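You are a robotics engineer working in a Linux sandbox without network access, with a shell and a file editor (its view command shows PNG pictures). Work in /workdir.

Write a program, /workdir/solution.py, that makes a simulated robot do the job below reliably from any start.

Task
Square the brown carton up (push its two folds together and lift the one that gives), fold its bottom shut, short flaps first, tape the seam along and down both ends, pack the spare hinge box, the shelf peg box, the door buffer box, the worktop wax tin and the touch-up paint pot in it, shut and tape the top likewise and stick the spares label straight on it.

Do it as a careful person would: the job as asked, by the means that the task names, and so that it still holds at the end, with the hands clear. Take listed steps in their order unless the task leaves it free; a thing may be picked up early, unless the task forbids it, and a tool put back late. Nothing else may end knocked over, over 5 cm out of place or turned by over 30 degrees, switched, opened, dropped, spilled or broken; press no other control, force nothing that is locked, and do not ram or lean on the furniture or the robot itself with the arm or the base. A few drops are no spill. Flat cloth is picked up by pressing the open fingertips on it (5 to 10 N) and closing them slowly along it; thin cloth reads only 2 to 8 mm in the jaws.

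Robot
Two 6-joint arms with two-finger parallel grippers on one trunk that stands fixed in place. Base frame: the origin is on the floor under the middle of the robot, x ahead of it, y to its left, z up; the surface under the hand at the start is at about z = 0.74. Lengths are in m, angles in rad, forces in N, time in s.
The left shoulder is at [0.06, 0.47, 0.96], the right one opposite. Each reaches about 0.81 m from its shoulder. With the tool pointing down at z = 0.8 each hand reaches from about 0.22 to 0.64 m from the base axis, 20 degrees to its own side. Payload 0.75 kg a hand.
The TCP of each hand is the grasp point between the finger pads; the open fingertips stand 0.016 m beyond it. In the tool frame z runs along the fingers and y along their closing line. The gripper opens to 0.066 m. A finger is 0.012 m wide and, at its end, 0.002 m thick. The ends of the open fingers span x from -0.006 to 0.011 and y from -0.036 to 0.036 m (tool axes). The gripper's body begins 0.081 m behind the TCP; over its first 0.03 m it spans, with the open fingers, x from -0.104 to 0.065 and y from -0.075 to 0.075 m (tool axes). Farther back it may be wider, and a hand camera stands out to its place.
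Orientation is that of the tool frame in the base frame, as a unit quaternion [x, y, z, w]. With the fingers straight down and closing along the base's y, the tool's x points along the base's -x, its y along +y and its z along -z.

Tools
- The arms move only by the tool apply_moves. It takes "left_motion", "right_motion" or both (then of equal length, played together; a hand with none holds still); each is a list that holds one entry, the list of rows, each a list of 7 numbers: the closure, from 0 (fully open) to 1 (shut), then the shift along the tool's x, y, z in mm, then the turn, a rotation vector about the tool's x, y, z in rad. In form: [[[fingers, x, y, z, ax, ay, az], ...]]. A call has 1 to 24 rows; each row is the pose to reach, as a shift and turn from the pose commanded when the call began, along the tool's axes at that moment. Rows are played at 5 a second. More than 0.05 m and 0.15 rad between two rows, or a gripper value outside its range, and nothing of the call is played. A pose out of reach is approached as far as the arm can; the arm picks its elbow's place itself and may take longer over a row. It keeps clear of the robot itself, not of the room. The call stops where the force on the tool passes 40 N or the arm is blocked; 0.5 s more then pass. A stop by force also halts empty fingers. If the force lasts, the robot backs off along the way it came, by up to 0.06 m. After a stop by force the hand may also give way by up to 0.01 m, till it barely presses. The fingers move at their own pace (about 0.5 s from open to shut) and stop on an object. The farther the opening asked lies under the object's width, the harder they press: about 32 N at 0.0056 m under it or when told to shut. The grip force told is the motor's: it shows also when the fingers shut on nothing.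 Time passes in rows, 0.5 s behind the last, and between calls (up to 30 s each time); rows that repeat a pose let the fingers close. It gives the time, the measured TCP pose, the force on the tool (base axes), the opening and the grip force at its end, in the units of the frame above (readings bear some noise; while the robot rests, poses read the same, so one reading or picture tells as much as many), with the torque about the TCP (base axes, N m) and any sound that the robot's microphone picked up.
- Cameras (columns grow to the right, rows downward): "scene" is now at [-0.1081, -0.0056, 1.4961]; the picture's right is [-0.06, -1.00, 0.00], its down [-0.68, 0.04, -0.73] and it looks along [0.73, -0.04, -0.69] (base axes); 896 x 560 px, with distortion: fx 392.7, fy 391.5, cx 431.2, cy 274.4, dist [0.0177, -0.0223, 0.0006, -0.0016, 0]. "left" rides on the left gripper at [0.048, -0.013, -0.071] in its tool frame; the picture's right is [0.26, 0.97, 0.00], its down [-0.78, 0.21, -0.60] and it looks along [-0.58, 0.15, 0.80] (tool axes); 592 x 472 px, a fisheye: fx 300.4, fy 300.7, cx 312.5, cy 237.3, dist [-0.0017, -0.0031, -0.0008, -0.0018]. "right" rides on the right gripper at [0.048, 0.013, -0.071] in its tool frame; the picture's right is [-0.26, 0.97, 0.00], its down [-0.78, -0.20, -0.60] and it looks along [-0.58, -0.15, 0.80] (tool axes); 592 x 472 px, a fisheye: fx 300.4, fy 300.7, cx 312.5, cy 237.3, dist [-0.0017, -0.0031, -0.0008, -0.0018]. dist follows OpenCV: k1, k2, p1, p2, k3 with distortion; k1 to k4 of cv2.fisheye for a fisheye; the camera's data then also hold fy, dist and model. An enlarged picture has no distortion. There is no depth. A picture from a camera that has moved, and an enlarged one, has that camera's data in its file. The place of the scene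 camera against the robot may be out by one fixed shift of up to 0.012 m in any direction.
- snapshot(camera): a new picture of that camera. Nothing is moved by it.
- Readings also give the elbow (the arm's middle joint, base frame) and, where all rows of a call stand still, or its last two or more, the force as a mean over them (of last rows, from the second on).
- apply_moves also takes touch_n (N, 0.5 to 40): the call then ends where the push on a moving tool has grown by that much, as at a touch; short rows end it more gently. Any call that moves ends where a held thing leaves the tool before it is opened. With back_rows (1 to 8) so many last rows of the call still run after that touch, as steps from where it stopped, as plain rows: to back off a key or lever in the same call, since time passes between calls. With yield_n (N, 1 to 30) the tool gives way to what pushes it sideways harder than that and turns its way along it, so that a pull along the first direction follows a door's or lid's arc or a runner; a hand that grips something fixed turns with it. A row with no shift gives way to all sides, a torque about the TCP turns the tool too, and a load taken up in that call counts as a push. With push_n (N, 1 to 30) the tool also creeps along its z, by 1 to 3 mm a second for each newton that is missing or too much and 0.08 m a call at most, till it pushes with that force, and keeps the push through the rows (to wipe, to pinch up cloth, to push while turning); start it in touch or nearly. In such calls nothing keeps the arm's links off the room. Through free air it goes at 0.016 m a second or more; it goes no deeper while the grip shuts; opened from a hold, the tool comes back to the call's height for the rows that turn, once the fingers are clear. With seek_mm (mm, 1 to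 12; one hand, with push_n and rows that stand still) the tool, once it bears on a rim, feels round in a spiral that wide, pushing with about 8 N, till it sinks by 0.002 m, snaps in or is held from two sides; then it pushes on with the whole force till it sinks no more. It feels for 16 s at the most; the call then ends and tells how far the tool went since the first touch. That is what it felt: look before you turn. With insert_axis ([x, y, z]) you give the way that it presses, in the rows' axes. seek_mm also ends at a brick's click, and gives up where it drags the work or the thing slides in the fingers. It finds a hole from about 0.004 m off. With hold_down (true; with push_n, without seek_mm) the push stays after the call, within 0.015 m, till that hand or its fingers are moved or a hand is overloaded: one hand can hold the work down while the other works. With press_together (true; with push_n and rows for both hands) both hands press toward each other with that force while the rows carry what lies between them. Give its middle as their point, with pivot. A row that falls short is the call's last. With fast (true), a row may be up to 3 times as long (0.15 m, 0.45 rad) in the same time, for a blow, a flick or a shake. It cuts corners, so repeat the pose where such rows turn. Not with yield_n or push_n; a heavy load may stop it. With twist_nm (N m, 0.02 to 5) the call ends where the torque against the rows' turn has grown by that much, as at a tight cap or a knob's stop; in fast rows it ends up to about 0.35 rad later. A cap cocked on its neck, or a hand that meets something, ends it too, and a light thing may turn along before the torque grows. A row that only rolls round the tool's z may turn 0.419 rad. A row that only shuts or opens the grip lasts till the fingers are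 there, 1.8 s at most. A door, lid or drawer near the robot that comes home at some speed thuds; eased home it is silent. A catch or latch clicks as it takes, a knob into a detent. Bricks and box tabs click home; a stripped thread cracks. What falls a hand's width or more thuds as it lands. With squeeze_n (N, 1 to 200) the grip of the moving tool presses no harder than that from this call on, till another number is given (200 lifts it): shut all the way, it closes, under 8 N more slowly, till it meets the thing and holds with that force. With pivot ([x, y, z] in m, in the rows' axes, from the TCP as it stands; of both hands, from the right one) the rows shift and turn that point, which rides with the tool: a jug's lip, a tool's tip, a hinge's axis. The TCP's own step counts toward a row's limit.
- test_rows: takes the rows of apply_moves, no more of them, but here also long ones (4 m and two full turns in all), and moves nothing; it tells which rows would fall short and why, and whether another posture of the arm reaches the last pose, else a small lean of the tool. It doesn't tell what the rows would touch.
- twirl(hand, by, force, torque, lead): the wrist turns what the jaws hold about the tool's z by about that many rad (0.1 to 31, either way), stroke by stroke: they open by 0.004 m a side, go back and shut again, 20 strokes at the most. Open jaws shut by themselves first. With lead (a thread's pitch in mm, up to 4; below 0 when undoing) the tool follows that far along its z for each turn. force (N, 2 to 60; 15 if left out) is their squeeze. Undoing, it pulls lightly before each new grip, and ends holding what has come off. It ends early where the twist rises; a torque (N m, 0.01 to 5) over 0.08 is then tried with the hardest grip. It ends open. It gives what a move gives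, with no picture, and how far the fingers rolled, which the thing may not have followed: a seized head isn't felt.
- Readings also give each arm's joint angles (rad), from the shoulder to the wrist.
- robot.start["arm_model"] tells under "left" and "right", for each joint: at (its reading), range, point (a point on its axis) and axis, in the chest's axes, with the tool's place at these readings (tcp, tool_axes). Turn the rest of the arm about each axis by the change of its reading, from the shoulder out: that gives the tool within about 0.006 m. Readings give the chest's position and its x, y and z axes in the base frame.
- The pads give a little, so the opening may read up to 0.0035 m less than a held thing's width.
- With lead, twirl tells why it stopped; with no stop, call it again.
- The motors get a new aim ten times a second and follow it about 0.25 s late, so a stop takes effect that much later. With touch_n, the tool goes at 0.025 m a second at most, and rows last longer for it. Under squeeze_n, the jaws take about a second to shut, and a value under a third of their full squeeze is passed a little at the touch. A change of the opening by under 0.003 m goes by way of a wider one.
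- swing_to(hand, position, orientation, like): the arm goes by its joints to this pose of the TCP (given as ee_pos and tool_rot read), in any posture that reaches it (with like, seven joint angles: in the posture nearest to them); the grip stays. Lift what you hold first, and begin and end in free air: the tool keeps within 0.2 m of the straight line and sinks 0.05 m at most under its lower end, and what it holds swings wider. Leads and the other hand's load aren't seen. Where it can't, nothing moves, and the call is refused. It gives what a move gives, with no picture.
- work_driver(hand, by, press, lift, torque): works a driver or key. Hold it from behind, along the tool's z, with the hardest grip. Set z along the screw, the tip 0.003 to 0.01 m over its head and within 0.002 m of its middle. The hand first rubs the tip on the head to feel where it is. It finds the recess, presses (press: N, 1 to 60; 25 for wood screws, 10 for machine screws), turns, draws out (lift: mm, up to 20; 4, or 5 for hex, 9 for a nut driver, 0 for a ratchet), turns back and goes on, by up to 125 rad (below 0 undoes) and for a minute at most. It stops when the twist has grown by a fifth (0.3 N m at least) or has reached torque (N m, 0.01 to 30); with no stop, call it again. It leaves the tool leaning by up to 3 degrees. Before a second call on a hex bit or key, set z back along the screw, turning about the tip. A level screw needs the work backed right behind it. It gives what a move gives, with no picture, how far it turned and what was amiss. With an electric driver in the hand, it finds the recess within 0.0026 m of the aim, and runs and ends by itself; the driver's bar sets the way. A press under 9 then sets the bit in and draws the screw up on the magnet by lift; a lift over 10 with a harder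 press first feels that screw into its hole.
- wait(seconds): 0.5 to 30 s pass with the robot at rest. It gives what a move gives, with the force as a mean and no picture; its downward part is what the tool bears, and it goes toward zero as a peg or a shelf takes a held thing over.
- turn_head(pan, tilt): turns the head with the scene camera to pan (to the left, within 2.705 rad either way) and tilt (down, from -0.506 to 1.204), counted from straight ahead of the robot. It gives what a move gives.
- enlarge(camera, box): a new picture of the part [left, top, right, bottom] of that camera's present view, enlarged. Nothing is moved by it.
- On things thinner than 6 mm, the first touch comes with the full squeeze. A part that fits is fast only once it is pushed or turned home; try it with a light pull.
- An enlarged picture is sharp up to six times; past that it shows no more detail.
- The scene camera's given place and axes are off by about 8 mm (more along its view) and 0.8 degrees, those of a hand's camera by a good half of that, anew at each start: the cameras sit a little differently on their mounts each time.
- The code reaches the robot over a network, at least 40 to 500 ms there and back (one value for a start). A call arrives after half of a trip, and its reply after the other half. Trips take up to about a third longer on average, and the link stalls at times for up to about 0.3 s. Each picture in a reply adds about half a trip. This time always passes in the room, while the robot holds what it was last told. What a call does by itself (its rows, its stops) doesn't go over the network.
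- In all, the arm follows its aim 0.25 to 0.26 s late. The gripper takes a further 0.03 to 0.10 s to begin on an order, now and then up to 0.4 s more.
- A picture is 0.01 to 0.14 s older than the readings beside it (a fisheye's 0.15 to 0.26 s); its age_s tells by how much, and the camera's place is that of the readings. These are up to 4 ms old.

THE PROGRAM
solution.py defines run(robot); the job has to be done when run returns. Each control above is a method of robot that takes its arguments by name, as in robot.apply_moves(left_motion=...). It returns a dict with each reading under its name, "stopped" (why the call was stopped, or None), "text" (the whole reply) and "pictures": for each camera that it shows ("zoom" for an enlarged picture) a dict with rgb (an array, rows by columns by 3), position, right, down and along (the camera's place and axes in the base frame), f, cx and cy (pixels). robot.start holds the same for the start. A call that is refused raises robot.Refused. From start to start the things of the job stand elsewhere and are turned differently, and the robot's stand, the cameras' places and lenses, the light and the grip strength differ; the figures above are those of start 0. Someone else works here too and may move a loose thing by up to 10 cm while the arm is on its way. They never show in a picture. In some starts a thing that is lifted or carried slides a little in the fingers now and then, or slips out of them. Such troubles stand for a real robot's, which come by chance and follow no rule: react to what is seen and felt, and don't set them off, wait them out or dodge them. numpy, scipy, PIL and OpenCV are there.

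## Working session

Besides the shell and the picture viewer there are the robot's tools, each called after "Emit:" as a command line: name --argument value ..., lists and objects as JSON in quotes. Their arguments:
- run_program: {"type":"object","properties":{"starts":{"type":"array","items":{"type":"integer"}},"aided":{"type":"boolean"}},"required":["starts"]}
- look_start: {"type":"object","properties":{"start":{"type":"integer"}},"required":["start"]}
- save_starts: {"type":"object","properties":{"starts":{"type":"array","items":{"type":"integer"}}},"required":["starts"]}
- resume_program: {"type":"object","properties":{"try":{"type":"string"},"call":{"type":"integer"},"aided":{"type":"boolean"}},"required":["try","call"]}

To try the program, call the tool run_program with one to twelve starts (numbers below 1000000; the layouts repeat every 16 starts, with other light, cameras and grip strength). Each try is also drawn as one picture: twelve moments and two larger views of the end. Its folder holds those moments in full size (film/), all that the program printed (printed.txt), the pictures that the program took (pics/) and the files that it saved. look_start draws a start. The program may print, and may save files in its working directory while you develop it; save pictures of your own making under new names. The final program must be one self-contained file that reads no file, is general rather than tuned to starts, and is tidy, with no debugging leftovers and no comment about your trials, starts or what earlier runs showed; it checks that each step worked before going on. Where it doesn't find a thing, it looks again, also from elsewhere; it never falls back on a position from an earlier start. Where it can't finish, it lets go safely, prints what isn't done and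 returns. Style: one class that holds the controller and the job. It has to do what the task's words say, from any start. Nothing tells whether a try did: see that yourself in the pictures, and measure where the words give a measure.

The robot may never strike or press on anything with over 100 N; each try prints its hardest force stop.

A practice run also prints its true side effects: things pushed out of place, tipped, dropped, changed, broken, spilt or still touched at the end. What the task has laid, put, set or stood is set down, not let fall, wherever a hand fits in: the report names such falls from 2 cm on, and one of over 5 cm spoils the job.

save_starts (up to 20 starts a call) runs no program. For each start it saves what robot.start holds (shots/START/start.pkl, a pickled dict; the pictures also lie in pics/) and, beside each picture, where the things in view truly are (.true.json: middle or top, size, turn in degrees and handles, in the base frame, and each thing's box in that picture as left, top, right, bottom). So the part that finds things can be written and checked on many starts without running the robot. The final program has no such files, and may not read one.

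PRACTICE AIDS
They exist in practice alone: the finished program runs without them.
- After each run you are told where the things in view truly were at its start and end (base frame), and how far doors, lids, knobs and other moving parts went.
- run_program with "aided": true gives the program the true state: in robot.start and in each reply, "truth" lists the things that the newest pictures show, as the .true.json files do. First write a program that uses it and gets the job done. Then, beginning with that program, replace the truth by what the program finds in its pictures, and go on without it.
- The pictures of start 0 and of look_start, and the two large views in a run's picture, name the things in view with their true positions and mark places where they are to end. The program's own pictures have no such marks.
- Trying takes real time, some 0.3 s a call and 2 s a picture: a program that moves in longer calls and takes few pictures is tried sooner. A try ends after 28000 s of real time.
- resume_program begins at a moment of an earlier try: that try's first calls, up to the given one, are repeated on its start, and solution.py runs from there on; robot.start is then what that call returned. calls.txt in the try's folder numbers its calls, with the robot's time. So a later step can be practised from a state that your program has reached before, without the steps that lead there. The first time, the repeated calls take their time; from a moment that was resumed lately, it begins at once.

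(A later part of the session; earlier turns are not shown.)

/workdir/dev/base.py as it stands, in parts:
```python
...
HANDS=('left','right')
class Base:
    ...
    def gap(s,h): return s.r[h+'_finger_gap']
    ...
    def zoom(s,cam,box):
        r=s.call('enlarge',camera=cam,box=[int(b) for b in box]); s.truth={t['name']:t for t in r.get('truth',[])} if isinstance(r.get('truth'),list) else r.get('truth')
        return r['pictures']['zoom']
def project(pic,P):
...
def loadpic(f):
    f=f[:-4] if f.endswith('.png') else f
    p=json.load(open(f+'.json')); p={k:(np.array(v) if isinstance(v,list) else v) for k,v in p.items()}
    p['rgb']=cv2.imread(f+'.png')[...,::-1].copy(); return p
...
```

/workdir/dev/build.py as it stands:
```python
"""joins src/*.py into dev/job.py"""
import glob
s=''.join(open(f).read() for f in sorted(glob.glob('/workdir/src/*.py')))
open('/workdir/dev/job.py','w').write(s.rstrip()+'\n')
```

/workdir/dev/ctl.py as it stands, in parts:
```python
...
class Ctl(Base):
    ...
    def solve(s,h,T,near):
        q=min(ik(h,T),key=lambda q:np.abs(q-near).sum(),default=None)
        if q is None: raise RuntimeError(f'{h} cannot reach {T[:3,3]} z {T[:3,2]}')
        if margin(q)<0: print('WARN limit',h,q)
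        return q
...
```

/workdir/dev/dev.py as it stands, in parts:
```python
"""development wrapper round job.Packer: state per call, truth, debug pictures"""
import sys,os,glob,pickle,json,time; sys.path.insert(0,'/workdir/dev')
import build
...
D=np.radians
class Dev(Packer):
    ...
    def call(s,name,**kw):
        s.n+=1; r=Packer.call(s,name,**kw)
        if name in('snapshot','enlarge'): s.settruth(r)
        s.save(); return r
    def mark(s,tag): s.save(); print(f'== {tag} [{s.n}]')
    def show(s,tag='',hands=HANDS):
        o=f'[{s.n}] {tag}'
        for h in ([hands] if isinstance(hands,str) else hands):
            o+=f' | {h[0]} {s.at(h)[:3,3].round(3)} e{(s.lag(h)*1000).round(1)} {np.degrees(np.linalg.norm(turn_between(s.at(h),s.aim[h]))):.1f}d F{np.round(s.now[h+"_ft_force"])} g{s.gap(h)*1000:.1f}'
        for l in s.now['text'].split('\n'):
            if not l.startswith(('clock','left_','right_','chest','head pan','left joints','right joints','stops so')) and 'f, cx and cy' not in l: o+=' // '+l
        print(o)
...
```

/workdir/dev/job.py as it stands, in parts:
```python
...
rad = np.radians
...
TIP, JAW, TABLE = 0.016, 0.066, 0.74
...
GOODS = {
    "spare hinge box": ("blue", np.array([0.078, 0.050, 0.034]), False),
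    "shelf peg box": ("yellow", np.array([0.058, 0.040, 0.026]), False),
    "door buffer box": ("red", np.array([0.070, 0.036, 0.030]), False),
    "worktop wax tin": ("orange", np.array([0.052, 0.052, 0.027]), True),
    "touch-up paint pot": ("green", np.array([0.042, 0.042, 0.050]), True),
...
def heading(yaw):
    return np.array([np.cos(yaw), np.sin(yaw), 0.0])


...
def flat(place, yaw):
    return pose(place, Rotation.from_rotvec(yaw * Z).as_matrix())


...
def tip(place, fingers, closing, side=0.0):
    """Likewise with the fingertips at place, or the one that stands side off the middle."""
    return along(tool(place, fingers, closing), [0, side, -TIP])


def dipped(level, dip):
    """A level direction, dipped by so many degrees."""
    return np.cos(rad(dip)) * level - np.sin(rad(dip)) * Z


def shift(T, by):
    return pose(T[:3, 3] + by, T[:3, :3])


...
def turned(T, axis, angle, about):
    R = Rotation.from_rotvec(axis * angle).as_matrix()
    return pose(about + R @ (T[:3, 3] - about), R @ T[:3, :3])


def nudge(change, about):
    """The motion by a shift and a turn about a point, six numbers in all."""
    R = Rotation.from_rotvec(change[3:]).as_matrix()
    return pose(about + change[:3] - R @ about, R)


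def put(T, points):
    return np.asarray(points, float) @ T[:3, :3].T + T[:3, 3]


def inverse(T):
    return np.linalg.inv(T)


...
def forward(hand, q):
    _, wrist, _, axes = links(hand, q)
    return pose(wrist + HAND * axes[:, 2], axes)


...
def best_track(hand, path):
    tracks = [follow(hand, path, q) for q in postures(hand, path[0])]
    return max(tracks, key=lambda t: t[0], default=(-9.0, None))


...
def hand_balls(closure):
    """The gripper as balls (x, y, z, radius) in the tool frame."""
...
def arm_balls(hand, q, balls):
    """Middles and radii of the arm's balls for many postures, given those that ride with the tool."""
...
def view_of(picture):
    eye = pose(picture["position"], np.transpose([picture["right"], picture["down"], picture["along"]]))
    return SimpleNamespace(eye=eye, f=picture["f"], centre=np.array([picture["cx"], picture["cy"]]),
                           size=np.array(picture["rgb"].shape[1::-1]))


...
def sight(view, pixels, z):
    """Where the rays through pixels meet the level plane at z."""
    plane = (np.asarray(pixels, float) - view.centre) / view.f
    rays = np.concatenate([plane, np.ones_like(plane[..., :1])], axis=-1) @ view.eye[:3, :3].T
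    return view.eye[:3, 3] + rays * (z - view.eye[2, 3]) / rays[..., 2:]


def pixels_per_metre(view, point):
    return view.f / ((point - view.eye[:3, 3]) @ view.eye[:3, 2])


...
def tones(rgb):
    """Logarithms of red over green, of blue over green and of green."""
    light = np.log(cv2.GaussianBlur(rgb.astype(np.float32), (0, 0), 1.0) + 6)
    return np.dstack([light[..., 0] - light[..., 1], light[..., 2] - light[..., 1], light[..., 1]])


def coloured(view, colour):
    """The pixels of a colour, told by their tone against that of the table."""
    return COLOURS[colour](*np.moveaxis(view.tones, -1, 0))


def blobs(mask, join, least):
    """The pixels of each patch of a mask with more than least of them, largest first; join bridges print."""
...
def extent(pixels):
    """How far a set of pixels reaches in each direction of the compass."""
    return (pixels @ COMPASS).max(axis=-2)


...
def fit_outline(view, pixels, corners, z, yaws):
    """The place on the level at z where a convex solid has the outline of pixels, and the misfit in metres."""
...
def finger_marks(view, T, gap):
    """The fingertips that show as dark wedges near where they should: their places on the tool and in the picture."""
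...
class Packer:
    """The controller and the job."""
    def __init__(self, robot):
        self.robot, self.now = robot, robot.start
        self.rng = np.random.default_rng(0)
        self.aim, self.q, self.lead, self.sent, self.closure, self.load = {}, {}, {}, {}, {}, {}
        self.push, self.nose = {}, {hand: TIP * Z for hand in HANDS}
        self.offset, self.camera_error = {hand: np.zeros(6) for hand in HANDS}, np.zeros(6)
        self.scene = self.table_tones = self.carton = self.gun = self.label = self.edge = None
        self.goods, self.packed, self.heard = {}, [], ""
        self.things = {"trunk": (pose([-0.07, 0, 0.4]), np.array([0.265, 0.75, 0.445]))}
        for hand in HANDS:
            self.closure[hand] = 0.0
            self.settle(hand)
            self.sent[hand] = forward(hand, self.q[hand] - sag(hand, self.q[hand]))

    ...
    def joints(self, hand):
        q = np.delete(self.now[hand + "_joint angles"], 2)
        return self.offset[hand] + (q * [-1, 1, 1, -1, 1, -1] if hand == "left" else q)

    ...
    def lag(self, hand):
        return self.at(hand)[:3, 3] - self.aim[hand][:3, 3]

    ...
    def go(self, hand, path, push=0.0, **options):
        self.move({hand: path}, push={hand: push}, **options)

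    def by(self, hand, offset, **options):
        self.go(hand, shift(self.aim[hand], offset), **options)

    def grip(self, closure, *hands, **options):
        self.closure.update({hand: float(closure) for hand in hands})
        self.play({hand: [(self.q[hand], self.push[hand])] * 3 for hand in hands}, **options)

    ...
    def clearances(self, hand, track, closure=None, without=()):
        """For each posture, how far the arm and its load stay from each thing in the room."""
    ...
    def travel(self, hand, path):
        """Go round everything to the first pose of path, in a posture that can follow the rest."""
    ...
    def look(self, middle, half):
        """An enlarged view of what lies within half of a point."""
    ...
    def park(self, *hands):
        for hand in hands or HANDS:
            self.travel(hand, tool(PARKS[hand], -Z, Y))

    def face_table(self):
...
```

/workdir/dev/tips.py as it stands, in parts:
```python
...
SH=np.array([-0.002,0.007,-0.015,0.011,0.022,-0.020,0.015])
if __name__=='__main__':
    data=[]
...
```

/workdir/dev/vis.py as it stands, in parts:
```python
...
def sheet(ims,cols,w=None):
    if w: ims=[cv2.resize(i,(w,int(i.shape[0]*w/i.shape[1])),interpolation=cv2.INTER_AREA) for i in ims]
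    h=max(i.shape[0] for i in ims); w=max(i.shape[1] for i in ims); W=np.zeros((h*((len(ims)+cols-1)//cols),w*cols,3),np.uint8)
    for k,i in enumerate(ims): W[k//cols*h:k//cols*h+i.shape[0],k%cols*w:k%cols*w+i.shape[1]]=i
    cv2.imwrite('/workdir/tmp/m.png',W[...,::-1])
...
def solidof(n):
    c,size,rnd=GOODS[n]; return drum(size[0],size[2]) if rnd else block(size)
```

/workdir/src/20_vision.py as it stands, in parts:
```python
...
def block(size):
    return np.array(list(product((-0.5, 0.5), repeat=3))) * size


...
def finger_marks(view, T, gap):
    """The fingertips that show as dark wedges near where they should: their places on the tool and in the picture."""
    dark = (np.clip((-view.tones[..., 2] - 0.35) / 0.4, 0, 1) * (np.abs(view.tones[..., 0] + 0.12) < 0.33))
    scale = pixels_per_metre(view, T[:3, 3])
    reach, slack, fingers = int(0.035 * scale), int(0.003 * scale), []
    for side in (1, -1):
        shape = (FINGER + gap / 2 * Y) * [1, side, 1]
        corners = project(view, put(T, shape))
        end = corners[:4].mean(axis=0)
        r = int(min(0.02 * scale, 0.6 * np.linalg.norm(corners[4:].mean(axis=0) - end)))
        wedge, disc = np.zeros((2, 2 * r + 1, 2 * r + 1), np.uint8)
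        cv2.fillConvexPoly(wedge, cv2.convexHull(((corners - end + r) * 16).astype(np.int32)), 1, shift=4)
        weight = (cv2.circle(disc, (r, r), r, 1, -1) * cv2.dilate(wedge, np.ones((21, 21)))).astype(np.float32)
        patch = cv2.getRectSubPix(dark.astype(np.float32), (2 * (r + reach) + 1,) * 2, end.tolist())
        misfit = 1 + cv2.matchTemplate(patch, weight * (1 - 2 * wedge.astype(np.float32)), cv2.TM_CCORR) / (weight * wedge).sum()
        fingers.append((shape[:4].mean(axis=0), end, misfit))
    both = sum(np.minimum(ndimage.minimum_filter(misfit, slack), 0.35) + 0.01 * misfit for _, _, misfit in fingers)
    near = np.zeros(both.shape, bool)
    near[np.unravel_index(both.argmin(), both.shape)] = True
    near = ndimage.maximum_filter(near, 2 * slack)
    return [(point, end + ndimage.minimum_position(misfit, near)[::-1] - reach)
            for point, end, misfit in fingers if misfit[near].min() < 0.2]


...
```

```bash
cd /workdir; df -h /workdir | tail -1; cat > dev/rep.py <<'E'
"""replay helpers: views of a run, offline"""
from vis import *
def states(run):
    st={}
    with open(glob.glob(f'/workdir/runs/{run}*/state.pkl')[0],'rb') as fh:
        while True:
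            try: k,v=pickle.load(fh); st[k]=v
            except Exception: break
    return st
def finish(v,rgb,table):
    v.rgb=rgb; v.fields={}; v.tones=tones(rgb)-table
    v.hidden=cv2.dilate(cv2.morphologyEx(coloured(v,'dark').astype(np.uint8),cv2.MORPH_OPEN,np.ones((9,9))),np.ones((9,9)))>0
    return v
def zooms(run):
    d=glob.glob(f'/workdir/runs/{run}*')[0]
    return sorted(glob.glob(d+'/pics/*zoom.png'),key=lambda f:int(f.split('/')[-1].split('_')[0]))
def views(run):
    d=glob.glob(f'/workdir/runs/{run}*')[0]; out=[]
    with open(d+'/views.pkl','rb') as fh:
        while True:
            try: out.append(pickle.load(fh))
            except Exception: break
    for e,f in zip(out,zooms(run)): e.file=f
    return out
def load(e): return finish(SimpleNamespace(**vars(e)),cv2.imread(e.file)[...,::-1].copy(),e.table)
E
python3 - <<'E'
p='/workdir/dev/dev.py'; s=open(p).read()
s=s.replace('''    def mark(s,tag)''','''    def look(s,middle,half):
        v=Packer.look(s,middle,half)
        with open('views.pkl','ab') as f: pickle.dump(SimpleNamespace(eye=v.eye,f=v.f,centre=v.centre,size=v.size,table=s.table_tones,n=s.n,truth=s.truth,q={h:s.joints(h) for h in HANDS},gap={h:s.gap(h) for h in HANDS},middle=middle,half=half),f)
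        return v
    def mark(s,tag)''')
open(p,'w').write(s)
E
cat > /tmp/a.py <<'E'
import sys; sys.path.insert(0,'/workdir/dev')
from rep import *
from base import loadpic
for run in ('069_start0','069_start3','069_start12','069_start13'):
    log,table=pickle.load(open(f'/workdir/runs/{run}/log.pkl','rb')); T={}
    for v,t in log: T.update(t)
    o=run
    for n in GOODS:
        t=T[n]; best=None
        for v,_ in log[:2]:
            finish(v,v.rgb,table); P=put(flat(t['centre'],D(t['yaw'])),solidof(n)); uv=project(v,P); sc=pixels_per_metre(v,P[0])
            for b in blobs(coloured(v,GOODS[n][0]),0.005*sc,(0.02*sc)**2):
                if np.abs(extent(b)-extent(uv)).max()<0.03*sc:
                    G,m=fit_outline(v,b,solidof(n),t['centre'][2],[D(t['yaw'])])
                    if best is None or m<best[1]: best=(G,m)
        o+=' | -' if best is None else f' | {((best[0][:2,3]-t["centre"][:2])*1000).round(1)} {best[1]*1000:.1f}'
    print(o)
run='069_start12'; st=states(run); S=[pickle.loads(st[k]) for k in sorted(st)]; table=S[-1]['table_tones']; calls=open(f'/workdir/runs/{run}/calls.txt').read().split('\n'); ns=[int(c.split()[0]) for c in calls if 'enlarge' in c]; ims=[]
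for i,(n,f) in enumerate(zip(ns[:22],zooms(run))):
    p=loadpic(f[:-4]); v=finish(view_of(p),p['rgb'],table); h=HANDS[i>=11]; T=pickle.loads(st[n])['aim'][h]; im=v.rgb.copy()
    for pt,uv in finger_marks(v,T,0.066): cv2.circle(im,tuple(uv.astype(int)),9,(0,255,0),3)
    for k in (1,-1): cv2.circle(im,tuple(project(v,put(T,[0.0025,k*0.034,TIP])).astype(int)),5,(255,0,0),3)
    ims.append(im)
sheet(ims,6,300)
E
python3 /tmp/a.py
```

```text
/dev/vda        252G  2.3G   79G   3% /
069_start0 | [-1.8 -4.8] 2.7 | [-2.7 -2.7] 1.4 | [-9.8 -5.9] 2.3 | [-7.  -1.3] 3.2 | [-7.1 -1. ] 1.0
069_start3 | [-14.7   1.6] 3.1 | [-14.9  -1. ] 1.8 | [-21.8  -4. ] 2.6 | [-16.9   1.1] 1.1 | [-18.1  -1. ] 0.8
069_start12 | [-1.2 -7.5] 4.0 | [ 4.1 -1.9] 1.4 | [ 1.3 -3.5] 1.4 | [ 3.6 -3.9] 1.1 | [ 0.5 -4.8] 1.4
069_start13 | [5.4 1.2] 2.2 | [ 2.3 -0.7] 0.9 | [ 6.1 -0.4] 1.4 | [3.9 1.4] 1.3 | [ 3.4 -1.4] 0.9
```

View /workdir/tmp/m.png

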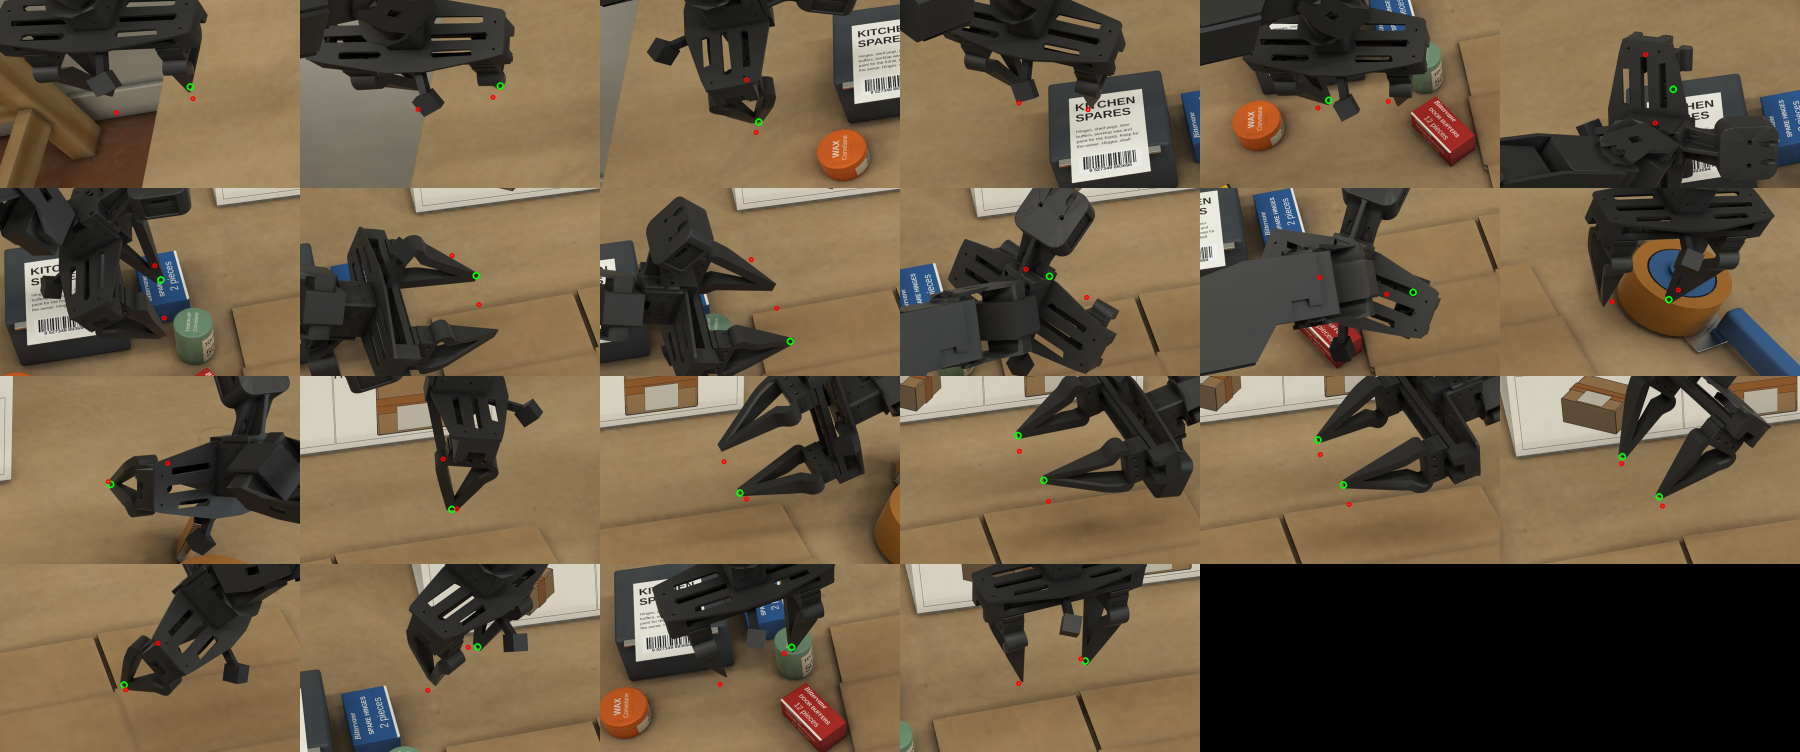

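```bash
cd /workdir; cat > /tmp/a.py <<'E'
import sys; sys.path.insert(0,'/workdir/dev')
from rep import *
S=pickle.loads(states('069_start13')[10]); v=S['scene']; eye=v.eye[:3,3]; rng=np.random.default_rng(0)
def showing(hand,zs=(0.84,1.02)):
    k=1 if hand=='left' else -1; n=0
    while True:
        n+=1
        x,y,z,dip,yaw,roll=rng.uniform([0.28,-0.2 if k>0 else -0.05,zs[0],15,-120,-120],[0.52,0.35 if k>0 else 0.6,zs[1],90,30,120])
        T=tip([x,k*y,z],dipped(heading(rad(k*yaw)),dip),heading(rad(k*yaw+90))); T=turned(T,T[:3,2],rad(roll),T[:3,3])
        room,tr=best_track(hand,[T])
        if room<0.3: continue
        c,r=arm_balls(hand,tr,hand_balls(0)); tips=put(T,[[0,0.034,TIP],[0,-0.034,TIP]]); rays=tips-eye; rays/=np.linalg.norm(rays,axis=1)[:,None]
        d=np.linalg.norm(np.cross(c[0,4:,None]-eye,rays),axis=-1)-r[4:,None]
        if d.min()>0.012: return tr[0]
def jac(f):
    f0=f(np.zeros(18)); return np.array([(f(1e-5*e)-f0)/1e-5 for e in np.eye(18)]).T
def sightJ(h,q):
    k=HANDS.index(h)
    def f(e):
        P=put(inverse(nudge(e[12:],WORK))@forward(h,q+e[6*k:6*k+6]),[[0,0.034,TIP],[0,-0.034,TIP]]); return (project(v,P)/pixels_per_metre(v,P[0])).ravel() if 0 else project(v,P).ravel()/450
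    return jac(f)/0.001
def touchJ(h,p):
    k=HANDS.index(h); q=best_track(h,[tip([*p,0.74],-Z,Y)])[1][0]
    return jac(lambda e:put(forward(h,q+e[6*k:6*k+6]),[[0,0,TIP]])[:,2])/0.001
def cartonH():
    P=np.array([[0.42+i*0.135,-0.22+j*0.205,0.75] for i in(1,-1) for j in(1,-1)])
    J=jac(lambda e:project(v,put(inverse(nudge(e[12:],WORK)),P)).ravel()/450)/0.0007
    N=jac(lambda e:project(v,put(flat([e[0],e[1],0],e[2]),P)).ravel()/450)[:,:3]/0.0007
    return J.T@J-J.T@N@np.linalg.solve(N.T@N,N.T@J)
tasks=[('left',[0.35,0.2,0.76],90,0),('left',[0.52,0.1,0.76],80,-30),('left',[0.28,-0.1,0.74],60,0),('left',[0.41,-0.145,0.93],33,-43),('right',[0.35,0.02,0.76],90,15),('right',[0.35,-0.4,0.74],32,90),('right',[0.45,-0.57,0.77],27,10),('right',[0.46,-0.1,0.92],70,60),('right',[0.33,-0.23,0.92],65,47)]
TJ=[]
for h,p,dip,yaw in tasks:
    k=HANDS.index(h); q=best_track(h,[tip(p,dipped(heading(rad(yaw)),dip),heading(rad(yaw+90)))])[1][0]; uv=project(v,np.array(p))
    TJ.append(jac(lambda e:put(forward(h,q+e[6*k:6*k+6]),[0,0,TIP])-sight(SimpleNamespace(eye=nudge(e[12:],WORK)@v.eye,f=v.f,centre=v.centre),uv,p[2])))
def rep(tag,H):
    C=np.linalg.inv(H); print(f'{tag:22s}',' '.join('%4.1f/%3.1f'%(1000*np.sqrt(np.trace((J@C@J.T)[:2,:2])),1000*np.sqrt((J@C@J.T)[2,2])) for J in TJ),'| cam',(1000*np.sqrt(np.diag(C)[12:])).round(1))
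H0=np.diag(1/np.r_[np.full(12,0.03),np.full(3,0.01),np.full(3,0.012)]**2)
HT=sum(J.T@J for J in [touchJ('left',(0.3,0.25)),touchJ('left',(0.5,0.15)),touchJ('right',(0.3,-0.5)),touchJ('right',(0.42,-0.1))]); HT1=sum(J.T@J for J in [touchJ('left',(0.35,0.15)),touchJ('right',(0.35,-0.4))]); HC=cartonH()
for N in (8,12,20):
    H=H0+sum(J.T@J for J in [sightJ(h,showing(h)) for h in HANDS for i in range(N)])
    rep(f'{N}',H); rep('+carton',H+HC); rep('+1 touch',H+HT1); rep('+2 touches',H+HT); rep('+both',H+HT+HC)
E
python3 /tmp/a.py
```

```text
8                       1.6/1.3  2.3/1.9  2.2/1.9  2.2/2.2  2.1/2.2  1.2/1.0  1.8/1.4  2.2/2.1  1.8/1.4 | cam [1.3 0.7 1.3 1.6 3.6 1.6]
+carton                 1.3/1.1  1.8/1.6  2.0/1.6  1.9/1.8  1.8/1.7  1.0/0.9  1.4/1.1  1.8/1.5  1.6/1.0 | cam [1.  0.7 0.8 1.5 2.4 1.6]
+1 touch                1.2/0.7  1.6/1.1  1.6/1.1  1.6/1.3  1.6/1.4  1.0/0.8  1.5/1.0  1.6/1.3  1.4/1.0 | cam [1.  0.7 1.  1.6 2.9 1.5]
+2 touches              1.1/0.5  1.5/0.8  1.5/0.8  1.4/1.0  1.4/0.9  0.9/0.6  1.3/0.7  1.2/0.9  1.2/0.7 | cam [0.9 0.6 0.9 1.6 2.7 1.5]
+both                   1.0/0.5  1.3/0.8  1.5/0.8  1.4/1.0  1.4/0.9  0.9/0.6  1.2/0.7  1.2/0.8  1.1/0.7 | cam [0.9 0.6 0.7 1.5 2.2 1.5]
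12                      1.5/1.3  1.9/1.9  1.7/1.9  1.6/2.3  1.5/1.6  0.8/0.8  1.5/1.0  1.6/1.5  1.2/1.0 | cam [0.8 0.5 1.1 1.3 2.9 1.4]
+carton                 1.3/1.1  1.6/1.6  1.5/1.6  1.4/1.8  1.3/1.2  0.7/0.7  1.3/0.8  1.3/1.1  1.1/0.7 | cam [0.7 0.5 0.7 1.2 2.1 1.3]
+1 touch                1.0/0.7  1.2/1.1  1.2/1.1  1.1/1.3  1.2/1.1  0.7/0.7  1.3/0.8  1.2/1.0  1.0/0.7 | cam [0.7 0.5 0.8 1.3 2.3 1.3]
+2 touches              0.9/0.5  1.0/0.8  1.0/0.8  1.0/1.0  1.1/0.8  0.7/0.7  1.2/0.7  1.0/0.8  0.9/0.6 | cam [0.7 0.4 0.7 1.3 2.1 1.3]
+both                   0.8/0.5  1.0/0.8  1.0/0.8  0.9/0.9  1.1/0.8  0.7/0.7  1.2/0.7  1.0/0.7  0.9/0.5 | cam [0.6 0.4 0.6 1.2 1.9 1.3]
20                      0.8/0.7  1.2/1.1  1.0/1.2  1.0/1.3  1.1/1.2  0.6/0.6  1.0/0.8  1.2/1.2  0.9/0.8 | cam [0.6 0.5 0.8 1.2 2.4 0.9]
+carton                 0.8/0.6  1.0/0.9  1.0/1.0  0.9/1.1  1.0/1.0  0.5/0.5  0.8/0.7  1.0/0.9  0.8/0.7 | cam [0.6 0.5 0.6 1.1 1.9 0.9]
+1 touch                0.7/0.6  1.0/0.8  0.9/0.9  0.8/1.0  1.0/1.0  0.5/0.5  0.9/0.7  1.0/0.9  0.8/0.7 | cam [0.6 0.5 0.7 1.2 2.1 0.9]
+2 touches              0.7/0.4  0.9/0.7  0.9/0.7  0.7/0.8  0.9/0.7  0.5/0.5  0.8/0.5  0.8/0.7  0.7/0.5 | cam [0.6 0.5 0.5 1.2 2.  0.9]
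+both                   0.6/0.4  0.9/0.6  0.8/0.7  0.7/0.8  0.9/0.7  0.5/0.5  0.7/0.5  0.8/0.7  0.7/0.5 | cam [0.5 0.5 0.5 1.1 1.8 0.9]
```

```bash
cd /workdir; python3 - <<'E'
import sys; sys.path.insert(0,'/workdir/dev')
from dev import *
for n in range(16):
    s=pickle.load(open(f'/workdir/shots/{n}/start.pkl','rb')); o=f"{n} {s['chest position']} "
    for h in HANDS:
        q=np.delete(s[h+'_joint angles'],2)*([-1,1,1,-1,1,-1] if h=='left' else 1); o+=str(((forward(h,q)[:3,3]-s[h+'_ee_pos'])*1000).round(1))
    p=s['pictures']['scene']; print(o,p['position'],p['f'],round(p['cx']),round(p['cy']),np.round(s['head pan, tilt'],2))
E
cat > solution.py <<'E'
import sys; sys.path.insert(0,'/workdir/dev')
from dev import *
def showing(s,hand):
    k=1 if hand=='left' else -1; eye=s.scene.eye[:3,3]
    while True:
        x,y,z,dip,yaw,roll=s.rng.uniform([0.28,-0.2 if k>0 else -0.05,0.86,15,-120,-120],[0.52,0.35 if k>0 else 0.6,1.02,90,30,120])
        T=tip([x,k*y,z],dipped(heading(rad(k*yaw)),dip),heading(rad(k*yaw+90))); T=turned(T,T[:3,2],rad(roll),T[:3,3])
        room,tr=best_track(hand,[T])
        if room<0.3 or s.clearances(hand,tr).min()<0.03: continue
        c,r=arm_balls(hand,tr,hand_balls(0)); tips=put(T,[[0,0.034,TIP],[0,-0.034,TIP]]); rays=tips-eye; rays/=np.linalg.norm(rays,axis=1)[:,None]
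        d=np.linalg.norm(np.cross(c[0,4:,None]-eye,rays),axis=-1)-r[4:,None]
        if d.min()>0.012: return T
def run(robot):
    s=Dev(robot); s.face_table()
    for P,h in (([0.42,-0.25,0.74],0.3),([0.45,0.12,0.74],0.25),([0.55,-0.58,0.76],0.22),([0.5,-0.1,0.74],0.75),([0.6,0.14,0.8],0.22)): s.look(P,h)
    for h in HANDS:
        for i in range(28):
            T=showing(s,h); s.travel(h,T); s.look(T[:3,3],0.11)
        for p in {'left':[(0.36,-0.04),(0.42,0.42)],'right':[(0.35,-0.5),(0.6,-0.42),(0.35,-0.015)]}[h]:
            T=tip([*p,0.77],-Z,Y); s.grip(1,h); s.travel(h,shift(T,0.12*Z)); s.go(h,T)
            for i in range(14):
                s.by(h,-0.005*Z)
                if s.lag(h)[2]>0.0035: break
            s.show('touch',h); s.look(T[:3,3],0.11); s.by(h,0.13*Z)
        s.grip(0,h); s.park(h)
    s.call('enlarge',camera='scene',box=[0,0,30,30])
E
```

```text
0 [-0.0001, -0.0001, 0.9601] [-0.1 -0.6 -0.9][ 0.1  0.5 -0. ] [-0.1081 -0.0056  1.4961] 392.7 431 274 [-0.06  0.76]
1 [-0.0, -0.0001, 0.9602] [-0.5 -0.8 -0.1][-0.6  0.7 -0.6] [-0.1325  0.0287  1.4719] 402.1 431 274 [0.37 1.02]
2 [-0.0001, -0.0001, 0.9599] [ 0.2 -0.1 -0.5][-0.   0.5 -0.5] [-0.1155 -0.0234  1.489 ] 435.8 431 274 [-0.25  0.83]
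3 [0.0001, 0.0001, 0.9599] [ 0.3 -0.1 -0.4][ 0.4  0.3 -0.9] [-0.1294 -0.0143  1.4711] 452.7 431 274 [-0.18  1.03]
4 [0.0, -0.0, 0.96] [-0.4 -0.7 -0.3][ 0.6  0.4 -0.3] [-0.1293 -0.006   1.4701] 481.4 431 274 [-0.08  1.05]
5 [0.0001, -0.0001, 0.9601] [ 0.6 -0.1  0.5][ 0.3  0.6 -0.6] [-0.1317 -0.0071  1.4681] 429.4 431 274 [-0.09  1.07]
6 [0.0, 0.0002, 0.96] [ 0.1 -0.6 -1.2][ 0.4  0.2 -0.7] [-0.1287 -0.0253  1.4744] 410.8 431 274 [-0.31  0.99]
7 [-0.0, 0.0003, 0.9601] [ 0.1 -0.3  0.2][ 0.6  0.4 -0.6] [-0.137  -0.0137  1.4645] 434.6 431 274 [-0.19  1.12]
8 [0.0002, 0.0001, 0.96] [ 0.2  0.3 -0.6][-0.3  0.3 -0.2] [-0.1227  0.0089  1.4769] 490.8 431 274 [0.1  0.96]
9 [-0.0002, -0.0, 0.9602] [ 0.4 -0.3 -0.4][0.3 0.5 0.1] [-0.1303 -0.0082  1.4695] 390.7 431 274 [-0.11  1.06]
10 [0.0, -0.0002, 0.96] [-0.1 -0.2 -0.2][ 0.2 -0.  -0.9] [-0.1173  0.0016  1.4826] 425.4 431 274 [0.02 0.9 ]
11 [0.0, 0.0001, 0.9601] [ 0.1  0.8 -0. ][ 0.2  0.8 -0.5] [-0.1054  0.0119  1.5019] 419.1 431 274 [0.12 0.7 ]
12 [0.0, -0.0001, 0.9601] [ 0.2 -0.2 -0.8][ 0.4 -0.2 -0.5] [-0.1307 -0.0144  1.4699] 388.6 431 274 [-0.19  1.05]
13 [-0.0001, -0.0001, 0.9599] [ 0.2 -0.2 -0.8][-0.1  0.5 -0.5] [-0.1089 -0.0123  1.4958] 410.0 431 274 [-0.12  0.76]
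14 [0.0, -0.0, 0.9599] [-0.1 -0.3 -0.4][ 0.3  0.6 -0.7] [-0.1302  0.0215  1.4718] 484.7 431 274 [0.27 1.03]
15 [0.0, -0.0, 0.9601] [ 0.3  0.6 -0.7][ 0.4  0.2 -0.2] [-0.1146 -0.0092  1.4868] 460.9 431 274 [-0.1   0.85]
```

```bash
cd /workdir; python3 - <<'E'
s=open('solution.py').read()
s=s.replace("for p in {'left':[(0.36,-0.04),(0.42,0.42)],'right':[(0.35,-0.5),(0.6,-0.42),(0.35,-0.015)]}[h]:","for p in ({'left':[(0.47,0.12),(0.38,0.33)],'right':[(0.38,-0.5),(0.55,-0.48)]} if s.scene.f>430 else {'left':[(0.31,0.11),(0.49,0.3)],'right':[(0.32,-0.5),(0.28,-0.13)]})[h]:")
s=s.replace("s.grip(1,h); s.travel(h,shift(T,0.12*Z))","s.grip(1,h); s.travel(h,shift(T,0.14*Z))")
s=s.replace("    s.call('enlarge',camera='scene',box=[0,0,30,30])\n","")
open('solution.py','w').write(s)
E
python3 dev/dry.py 13
```

```text
dry ok 226 4.0 s
```

Emit:
run_program --starts '[3,13]' --aided true

```text
start 3: the simulator could not run this start; take another

start 13: the simulator could not run this start; take another
```

```bash
cd /workdir; ls -la runs | tail -4; ls runs/070* 2>/dev/null; cat runs/070*/printed.txt 2>/dev/null | tail; tail -2 runs/070*/calls.txt; free -m | head -2
```

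```text
drwxr-xr-x  4 agent agent 4096 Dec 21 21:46 069_start13
drwxr-xr-x  4 agent agent 4096 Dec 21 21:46 069_start3
drwxr-xr-x  4 agent agent 4096 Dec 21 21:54 070_start13
drwxr-xr-x  4 agent agent 4096 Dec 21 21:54 070_start3
runs/070_start13:
pics
printed.txt
solution.py
state.pkl
views.pkl

runs/070_start3:
pics
printed.txt
solution.py
state.pkl
views.pkl
[87] touch | l [0.31  0.109 0.756] e[ 0.3 -0.6  5.5] 0.1d F[-2.  5. 13.] g0.0
[99] touch | l [0.489 0.302 0.756] e[-0.5  2.3  4.6] 0.4d F[-6.  2. 13.] g0.0
[89] touch | l [0.47  0.119 0.755] e[-0.3 -1.4  3.9] 0.5d F[-2.  2.  8.] g0.0
[101] touch | l [0.379 0.33  0.755] e[-1.5  0.4  3.8] 0.3d F[-6.  3. 21.] g0.0
               total        used        free      shared  buff/cache   available
Mem:            3987         248        3810          13         105        3739tail: cannot open 'runs/070*/calls.txt' for reading: No such file or directory
```

Emit:
run_program --starts '[3]' --aided true

```text
start 3: the program ran to its end; ended at 422 s after 203 calls; force stops 0; side effects: none; picture: runs/071_start3/film.png
truly, at the start (base frame, m): brown carton middle [0.446, -0.131, 0.742], turned -95.0 degrees; spare hinge box middle [0.383, 0.174, 0.757], turned -34.0 degrees; brown carton inside top [0.402, -0.126, 0.828], turned -95.0 degrees; shelf peg box middle [0.367, 0.077, 0.753], turned 166.0 degrees; door buffer box middle [0.536, 0.276, 0.755], turned 175.0 degrees; worktop wax tin middle [0.608, 0.039, 0.753], turned 162.0 degrees; touch-up paint pot middle [0.581, 0.171, 0.765], turned 164.0 degrees; spares label middle [0.675, 0.196, 0.815], turned -68.0 degrees; brown carton left bottom flap middle [0.36, -0.087, 0.749], turned to 0.0 degrees (shut 90.0, open 0.0); brown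 carton front bottom flap middle [0.353, -0.122, 0.742], turned to 0.0 degrees (shut 90.0, open 0.0); brown carton left wall middle [0.45, -0.096, 0.749], turned to 2.0 degrees (shut 90.0, open 0.0); brown carton back bottom flap middle [0.337, -0.291, 0.752], turned to 0.0 degrees (shut 90.0, open 0.0); brown carton back wall middle [0.431, -0.3, 0.752], turned to 178.0 degrees (shut 90.0, open 0.0); brown carton left top flap middle [0.539, -0.104, 0.749], turned to 0.0 degrees (shut 90.0, open 0.0); brown carton right bottom flap middle [0.338, -0.326, 0.745], turned to -0.0 degrees (shut 90.0, open 0.0); brown carton front top flap middle [0.54, -0.139, 0.742], turned to 0.0 degrees (shut 90.0, open 0.0)
truly, at the end (base frame, m): brown carton middle [0.446, -0.131, 0.742], turned -95.0 degrees; spare hinge box middle [0.383, 0.174, 0.757], turned -34.0 degrees; brown carton inside top [0.402, -0.126, 0.828], turned -95.0 degrees; shelf peg box middle [0.367, 0.077, 0.753], turned 166.0 degrees; door buffer box middle [0.536, 0.276, 0.755], turned 175.0 degrees; worktop wax tin middle [0.608, 0.039, 0.753], turned 162.0 degrees; touch-up paint pot middle [0.581, 0.171, 0.765], turned 164.0 degrees; spares label middle [0.675, 0.196, 0.815], turned -68.0 degrees
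truly, parts that move: brown carton left bottom flap turns from 90 (shut) to 0 (open) degrees: 0 at the start, 0 to 0 on the way, 0 at the end; brown carton front bottom flap turns from 90 (shut) to 0 (open) degrees: 0 at the start, 0 to 0 on the way, 0 at the end; brown carton left wall turns from 90 (shut) to 0 (open) degrees: 2 at the start, 2 to 2 on the way, 2 at the end; brown carton back bottom flap turns from 90 (shut) to 0 (open) degrees: 0 at the start, 0 to 0 on the way, 0 at the end; brown carton back wall turns from 90 (shut) to 0 (open) degrees: 178 at the start, 178 to 178 on the way, 178 at the end; brown carton left top flap turns from 90 (shut) to 0 (open) degrees: 0 at the start, 0 to 0 on the way, 0 at the end; brown carton right bottom flap turns from 90 (shut) to 0 (open) degrees: -0 at the start, -0 to -0 on the way, -0 at the end; brown carton front top flap turns from 90 (shut) to 0 (open) degrees: 0 at the start, 0 to 0 on the way, 0 at the end
[89] touch | l [0.471 0.118 0.755] e[ 0.5 -1.7  4.2] 0.2d F[-4.  3.  8.] g0.0
[101] touch | l [0.381 0.33  0.755] e[1.  0.2 3.5] 0.5d F[-6.  3. 22.] g0.0
[187] touch | r [ 0.378 -0.501  0.754] e[-1.9 -1.5  8.5] 0.3d F[-12.  -1.  33.] g0.2
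[199] touch | r [ 0.549 -0.478  0.755] e[-0.7  1.7  4.2] 0.2d F[-4. -0.  9.] g0.2
```

```bash
cd /workdir; sed -i 's/int(0.003 \* scale), \[\]/int(0.005 * scale), []/' src/20_vision.py; cat > /tmp/cal.py <<'E'
import sys; sys.path.insert(0,'/workdir/dev')
from rep import *
def gather(run):
    V=views(run); T={}; marks=[]; touch=[]; goods=[]
    for e in V[:5]: T.update(e.truth)
    for e in V[:5]:
        v=load(e)
        if e.half>0.4: continue
        for n in list(GOODS)+['spares label']:
            if n not in T: continue
            t=T[n]; P=put(flat(t['centre'],D(t['yaw'])),solidof(n) if n in GOODS else block([0.076,0.114,0])); uv=project(v,P); sc=pixels_per_metre(v,P[0])
            for b in blobs(coloured(v,GOODS[n][0] if n in GOODS else 'white'),0.005*sc,(0.02*sc)**2):
                x=extent(b); y=extent(uv)
                if np.abs(x-y).max()<0.04*sc and b.min()>1 and (b.max(0)<v.size-2).all() and np.abs((x+np.roll(x,24))-(y+np.roll(y,24))).max()<0.007*sc: goods.append((e,P,x+0.5,sc,n))
    for e in V[5:]:
        if not hasattr(e,'file'): break
        h=min(HANDS,key=lambda h:np.linalg.norm(forward(h,e.q[h])[:3,3]-e.middle)); k=HANDS.index(h); v=load(e)
        if e.gap[h]<0.01: touch.append((k,e.q[h])); continue
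        marks+=[(k,e.q[h],e,*m) for m in finger_marks(v,forward(h,e.q[h]),e.gap[h])]
    return marks,touch,goods
if __name__=='__main__':
  for run in sys.argv[1:]: pickle.dump(gather(run),open(f'/workdir/tmp/cal_{run}.pkl','wb'))
E
python3 /tmp/cal.py 071_start3 070_start13; cat > /tmp/b.py <<'E'
import sys; sys.path.insert(0,'/workdir/dev')
from rep import *
for run in sys.argv[1:]:
    marks,touch,goods=pickle.load(open(f'/workdir/tmp/cal_{run}.pkl','rb')); print(run,len(marks),len(touch),len(goods))
    G=[sag(HANDS[m[0]],m[1]) for m in marks]
    def arm(x,k,q): return forward(HANDS[k],q+x[6*k:6*k+6]+x[19:25]*sag(HANDS[k],q))
    def cam(x,e): return SimpleNamespace(eye=nudge(x[12:18],WORK)@e.eye,f=e.f*(1+x[18]),centre=e.centre)
    def parts(x):
        m=np.array([(project(cam(x,e),put(arm(x,k,q),p+x[25:28]))-uv)/pixels_per_metre(e,e.middle)*1000 for k,q,e,p,uv in marks])
        t=np.array([(put(arm(x,k,q),FINGER[:4])[:,2].min()-0.74)*1000 for k,q in touch]); g=[]
        for e,P,ex,sc,n in goods:
            d=(extent(project(cam(x,e),P))-ex)/sc*1000; g.append(-d@COMPASS.T/24)
        return m,t,np.array(g)
    for name,wt,wg,pf,ps,pp in (('sight',0,0,0,0,0),('+touch',1,0,0,0,0),('+t+goods',1,1,0,0,0),('+t+g+f',1,1,.02,0,0),('+t+g+sag',1,1,0,1,0),('+t+g+pt',1,1,0,0,.003),('all',1,1,.02,1,.003),('all-g',1,0,.02,1,.003)):
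        pr=np.r_[np.full(12,0.03),np.full(3,0.01),np.full(3,0.012),pf,np.full(6,ps),np.full(3,pp)]+1e-7
        def res(x):
            m,t,g=parts(x); return np.r_[m.ravel()/0.7,t*wt/0.7,g.ravel()*wg/0.7,x/pr]
        r=least_squares(res,np.zeros(28),x_scale=pr,loss='soft_l1'); m,t,g=parts(r.x)
        print(f'{name:9s} cost {r.cost:5.1f} med {np.median(np.abs(m)):.2f} p90 {np.percentile(np.abs(m),90):.1f} touch',t.round(1),'goods',g.mean(0).round(1),np.abs(g).max().round(1),'cam',(r.x[12:19]*1000).round(0),r.x[19:25].round(1),(r.x[25:]*1000).round(1))
    print(np.degrees(r.x[:12]).round(1))
E
python3 /tmp/b.py 071_start3 070_start13
```

```text
071_start3 98 4 10
sight     cost 187.6 med 0.64 p90 1.9 touch [-3.3 -3.  -3.8 -4.4] goods [2.4 6.5] 7.3 cam [-24.  -3. -12.   1.  11.  -4.  -0.] [-0.  0. -0.  0.  0.  0.] [ 0. -0. -0.]
+touch    cost 192.1 med 0.63 p90 2.0 touch [ 0.2 -0.8 -1.1 -0.2] goods [1.5 3.2] 4.0 cam [-22.  -2.  -9.   0.   5.  -5.  -0.] [-0.  0. -0.  0.  0.  0.] [ 0. -0. -0.]
+t+goods  cost 206.2 med 0.60 p90 2.2 touch [ 1.2 -0.1 -0.6  0.6] goods [0.3 0.3] 1.1 cam [-21.  -2.  -8.   2.   1.  -5.  -0.] [-0.  0.  0.  0.  0. -0.] [ 0. -0. -0.]
+t+g+f    cost 202.3 med 0.63 p90 2.3 touch [ 0.9 -0.4 -0.6  0.6] goods [0.1 0.4] 1.3 cam [-17.  -3. -13.   2.   3.  -6.  -8.] [-0.  0.  0.  0.  0.  0.] [ 0. -0. -0.]
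+t+g+sag  cost 200.0 med 0.64 p90 2.1 touch [0.6 0.6 0.1 0.2] goods [0.1 0.4] 1.2 cam [-21.  -2.  -7.   2.   2.  -6.  -0.] [ 0.   0.4  0.   0.3  0.9 -0. ] [ 0. -0. -0.]
+t+g+pt   cost 168.5 med 0.57 p90 2.0 touch [ 1.3 -0.1 -0.6  0.6] goods [0.1 0.4] 1.3 cam [-21.  -2.  -7.   1.   2.  -5.  -0.] [ 0.  0.  0. -0. -0.  0.] [ 1.3 -0.  -1.3]
all       cost 159.1 med 0.53 p90 1.8 touch [0.3 0.4 0.  0.1] goods [0.  0.3] 1.4 cam [-22.  -2.  -5.   2.   5.  -4.  -0.] [-0.   0.4  0.  -1.3 -1.   0. ] [ 1.2 -0.  -2.1]
all-g     cost 146.8 med 0.51 p90 1.7 touch [-0.4 -0.1 -0.2 -0.2] goods [-1.1  3. ] 4.2 cam [-21.  -2. -10.   1.   8.  -2.  -6.] [ 0.   0.4 -0.  -0.9 -0.4 -0. ] [ 1.2 -0.1 -1.6]
[ 1.  -0.8  0.5 -2.2  1.4 -2.4  0.7 -0.7  0.4 -1.   0.4  0. ]
070_start13 63 2 7
sight     cost  80.2 med 0.51 p90 1.7 touch [2.1 1.5] goods [-0.3 -1.2] 1.9 cam [ 16.  -8. -10.  -7.  -6.  -0.   0.] [-0. -0. -0. -0.  0. -0.] [ 0. -0. -0.]
+touch    cost  81.0 med 0.53 p90 1.7 touch [ 0.5 -0.1] goods [-0.1  0.2] 1.4 cam [ 15.  -8. -11.  -7.  -3.   0.   0.] [-0. -0. -0.  0.  0. -0.] [ 0. -0. -0.]
+t+goods  cost  85.3 med 0.54 p90 1.7 touch [ 0.5 -0.1] goods [-0.1  0.1] 1.4 cam [ 15.  -8. -11.  -7.  -3.   0.   0.] [ 0. -0. -0. -0.  0. -0.] [ 0. -0. -0.]
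+t+g+f    cost  85.1 med 0.53 p90 1.7 touch [ 0.6 -0. ] goods [0.  0.1] 1.4 cam [ 14.  -8. -10.  -7.  -3.   0.   2.] [ 0. -0. -0.  0.  0. -0.] [ 0. -0. -0.]
+t+g+sag  cost  84.8 med 0.56 p90 1.8 touch [ 0.5 -0.1] goods [-0.   0.1] 1.3 cam [ 15.  -8. -11.  -7.  -3.   0.   0.] [-0.  -0.1 -0.2  0.1  0.1 -0. ] [ 0. -0. -0.]
+t+g+pt   cost  64.4 med 0.42 p90 1.2 touch [0.8 0.1] goods [-0.2  0.1] 1.5 cam [ 15.  -8. -10.  -8.  -3.   0.   0.] [ 0. -0. -0. -0.  0.  0.] [ 1.2 -0.1 -0.2]
all       cost  63.8 med 0.42 p90 1.1 touch [0.7 0.1] goods [-0.1  0.1] 1.4 cam [ 14.  -8. -10.  -7.  -3.   0.   1.] [ 0.  -0.  -0.2 -0.3 -0.2  0. ] [ 1.2 -0.1 -0.2]
all-g     cost  59.2 med 0.41 p90 1.2 touch [0.7 0.1] goods [-0.4  0.1] 1.5 cam [ 14.  -8. -10.  -7.  -3.   0.   0.] [ 0.   0.  -0.2 -0.4 -0.2 -0. ] [ 1.2 -0.1 -0.3]
[-1.8 -0.  -0.   4.3 -0.   1.9  0.6 -0.2  0.2 -1.1  0.8  2.1]
```

```bash
cd /workdir; cat > /tmp/b.py <<'E'
import sys; sys.path.insert(0,'/workdir/dev')
from rep import *
for run in sys.argv[1:]:
    marks,touch,goods=pickle.load(open(f'/workdir/tmp/cal_{run}.pkl','rb')); st=states(run)
    marks=[(k,q,e,p+[0.0012,0,-0.0007],uv,pickle.loads(st[e.n])['lead'][HANDS[k]]/FRICTION,sag(HANDS[k],q)) for k,q,e,p,uv in marks]
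    def arm(x,k,q,ld,sg): return forward(HANDS[k],q+x[6*k:6*k+6]+x[18:24]*ld+x[24:30]*np.tanh(sg/0.001)+x[30+6*k:36+6*k]*q+x[42+6*k:48+6*k]*np.sin(2*q)+x[54+6*k:60+6*k]*np.cos(2*q))
    def cam(x,e): return SimpleNamespace(eye=nudge(x[12:18],WORK)@e.eye,f=e.f,centre=e.centre)
    def parts(x):
        m=np.array([(project(cam(x,e),put(arm(x,k,q,ld,sg),p))-uv)/pixels_per_metre(e,e.middle)*1000 for k,q,e,p,uv,ld,sg in marks])
        t=np.array([(put(arm(x,k,q,0,sag(HANDS[k],q)),FINGER[:4])[:,2].min()-0.74)*1000 for k,q in touch]); g=[]
        for e,P,ex,sc,n in goods:
            d=(extent(project(cam(x,e),P))-ex)/sc*1000; g.append(-d@COMPASS.T/24)
        return m,t,np.array(g)
    for name,pl,pg,ps,ph in (('base',0,0,0,0),('lead',.01,0,0,0),('grav',0,.01,0,0),('scale',0,0,.01,0),('harm',0,0,0,.01)):
        pr=np.r_[np.full(12,0.03),np.full(3,0.01),np.full(3,0.012),np.full(6,pl),np.full(6,pg),np.full(12,ps),np.full(24,ph)]; on=pr>0
        def full(y): x=np.zeros(66); x[on]=y; return x
        def res(y):
            m,t,g=parts(full(y)); return np.r_[m.ravel()/0.7,t/0.7,y/pr[on]]
        r=least_squares(res,np.zeros(on.sum()),x_scale=pr[on],loss='soft_l1'); m,t,g=parts(full(r.x))
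        print(f'{name:6s} cost {r.cost:5.1f} med {np.median(np.abs(m)):.2f} p90 {np.percentile(np.abs(m),90):.1f} touch',t.round(1),'goods',g.mean(0).round(1),np.abs(g).max().round(1),(r.x[18:]*1000).round(0))
        if name=='base':
            d={}
            for mk,e in zip(marks,m): d.setdefault(mk[2].n,[]).append(e)
            p=np.array([v for v in d.values() if len(v)==2]); print('  common',np.median(np.abs(p.mean(1)),axis=0).round(2),'diff/2',np.median(np.abs(p[:,0]-p[:,1])/2,axis=0).round(2),'worst',np.sort(np.abs(m).max(1))[-6:].round(1))
E
python3 /tmp/b.py 071_start3 070_start13
```

```text
base   cost 156.3 med 0.55 p90 1.9 touch [ 0.1 -0.8 -1.1 -0.2] goods [0.6 3.5] 4.4 []
  common [0.62 0.52] diff/2 [0.32 0.25] worst [4.  4.3 5.4 6.2 7.2 7.9]
lead   cost 155.2 med 0.55 p90 1.7 touch [ 0.  -0.9 -1.  -0.1] goods [0.7 3.6] 4.6 [-0.  0.  0.  0. -0.  1.]
grav   cost 156.2 med 0.56 p90 1.9 touch [ 0.1 -0.8 -1.1 -0.2] goods [0.6 3.5] 4.5 [ 0. -1.  1.  1.  0.  0.]
scale  cost 148.5 med 0.45 p90 1.7 touch [-0.2 -0.3  0.1 -0.1] goods [0.8 3.7] 4.7 [ 1.  4. -0. -1. -1.  4.  4.  5. -3.  1. -3.  1.]
harm   cost 139.9 med 0.42 p90 1.7 touch [ 0.3 -0.9 -0.3  0.1] goods [-0.4  5.1] 6.1 [ 3. 10. -0.  3.  3.  1.  3.  5.  1. -0. -1.  1.  0.  2.  2. -0.  4. -2.  5.  0. -0. -2.  1. -4.]
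base   cost  61.2 med 0.48 p90 1.3 touch [0.8 0.2] goods [-0.6  0.1] 1.7 []
  common [0.5  0.28] diff/2 [0.36 0.29] worst [1.7 2.1 2.2 3.6 3.8 3.8]
lead   cost  56.7 med 0.39 p90 1.2 touch [0.7 0.1] goods [-0.6 -0. ] 1.7 [-1. -0.  1. -0.  2. -1.]
grav   cost  61.0 med 0.47 p90 1.3 touch [0.8 0.2] goods [-0.6  0. ] 1.7 [ 0. -0. -0. -2.  0.  0.]
scale  cost  56.1 med 0.37 p90 1.2 touch [ 0.4 -0.2] goods [ 0.3 -1. ] 1.6 [-8.  1.  2.  0.  1.  1. -2. -3. -4.  2. -1.  0.]
harm   cost  52.7 med 0.37 p90 1.2 touch [ 0.4 -0.1] goods [-0.4 -0.7] 1.6 [-2.  3. -2.  1.  3. -5. -1.  3. -2.  1.  8. -1. -2. -0.  2. -1. -1.  5.  2. -5.  2. -1. -1. -4.]
```

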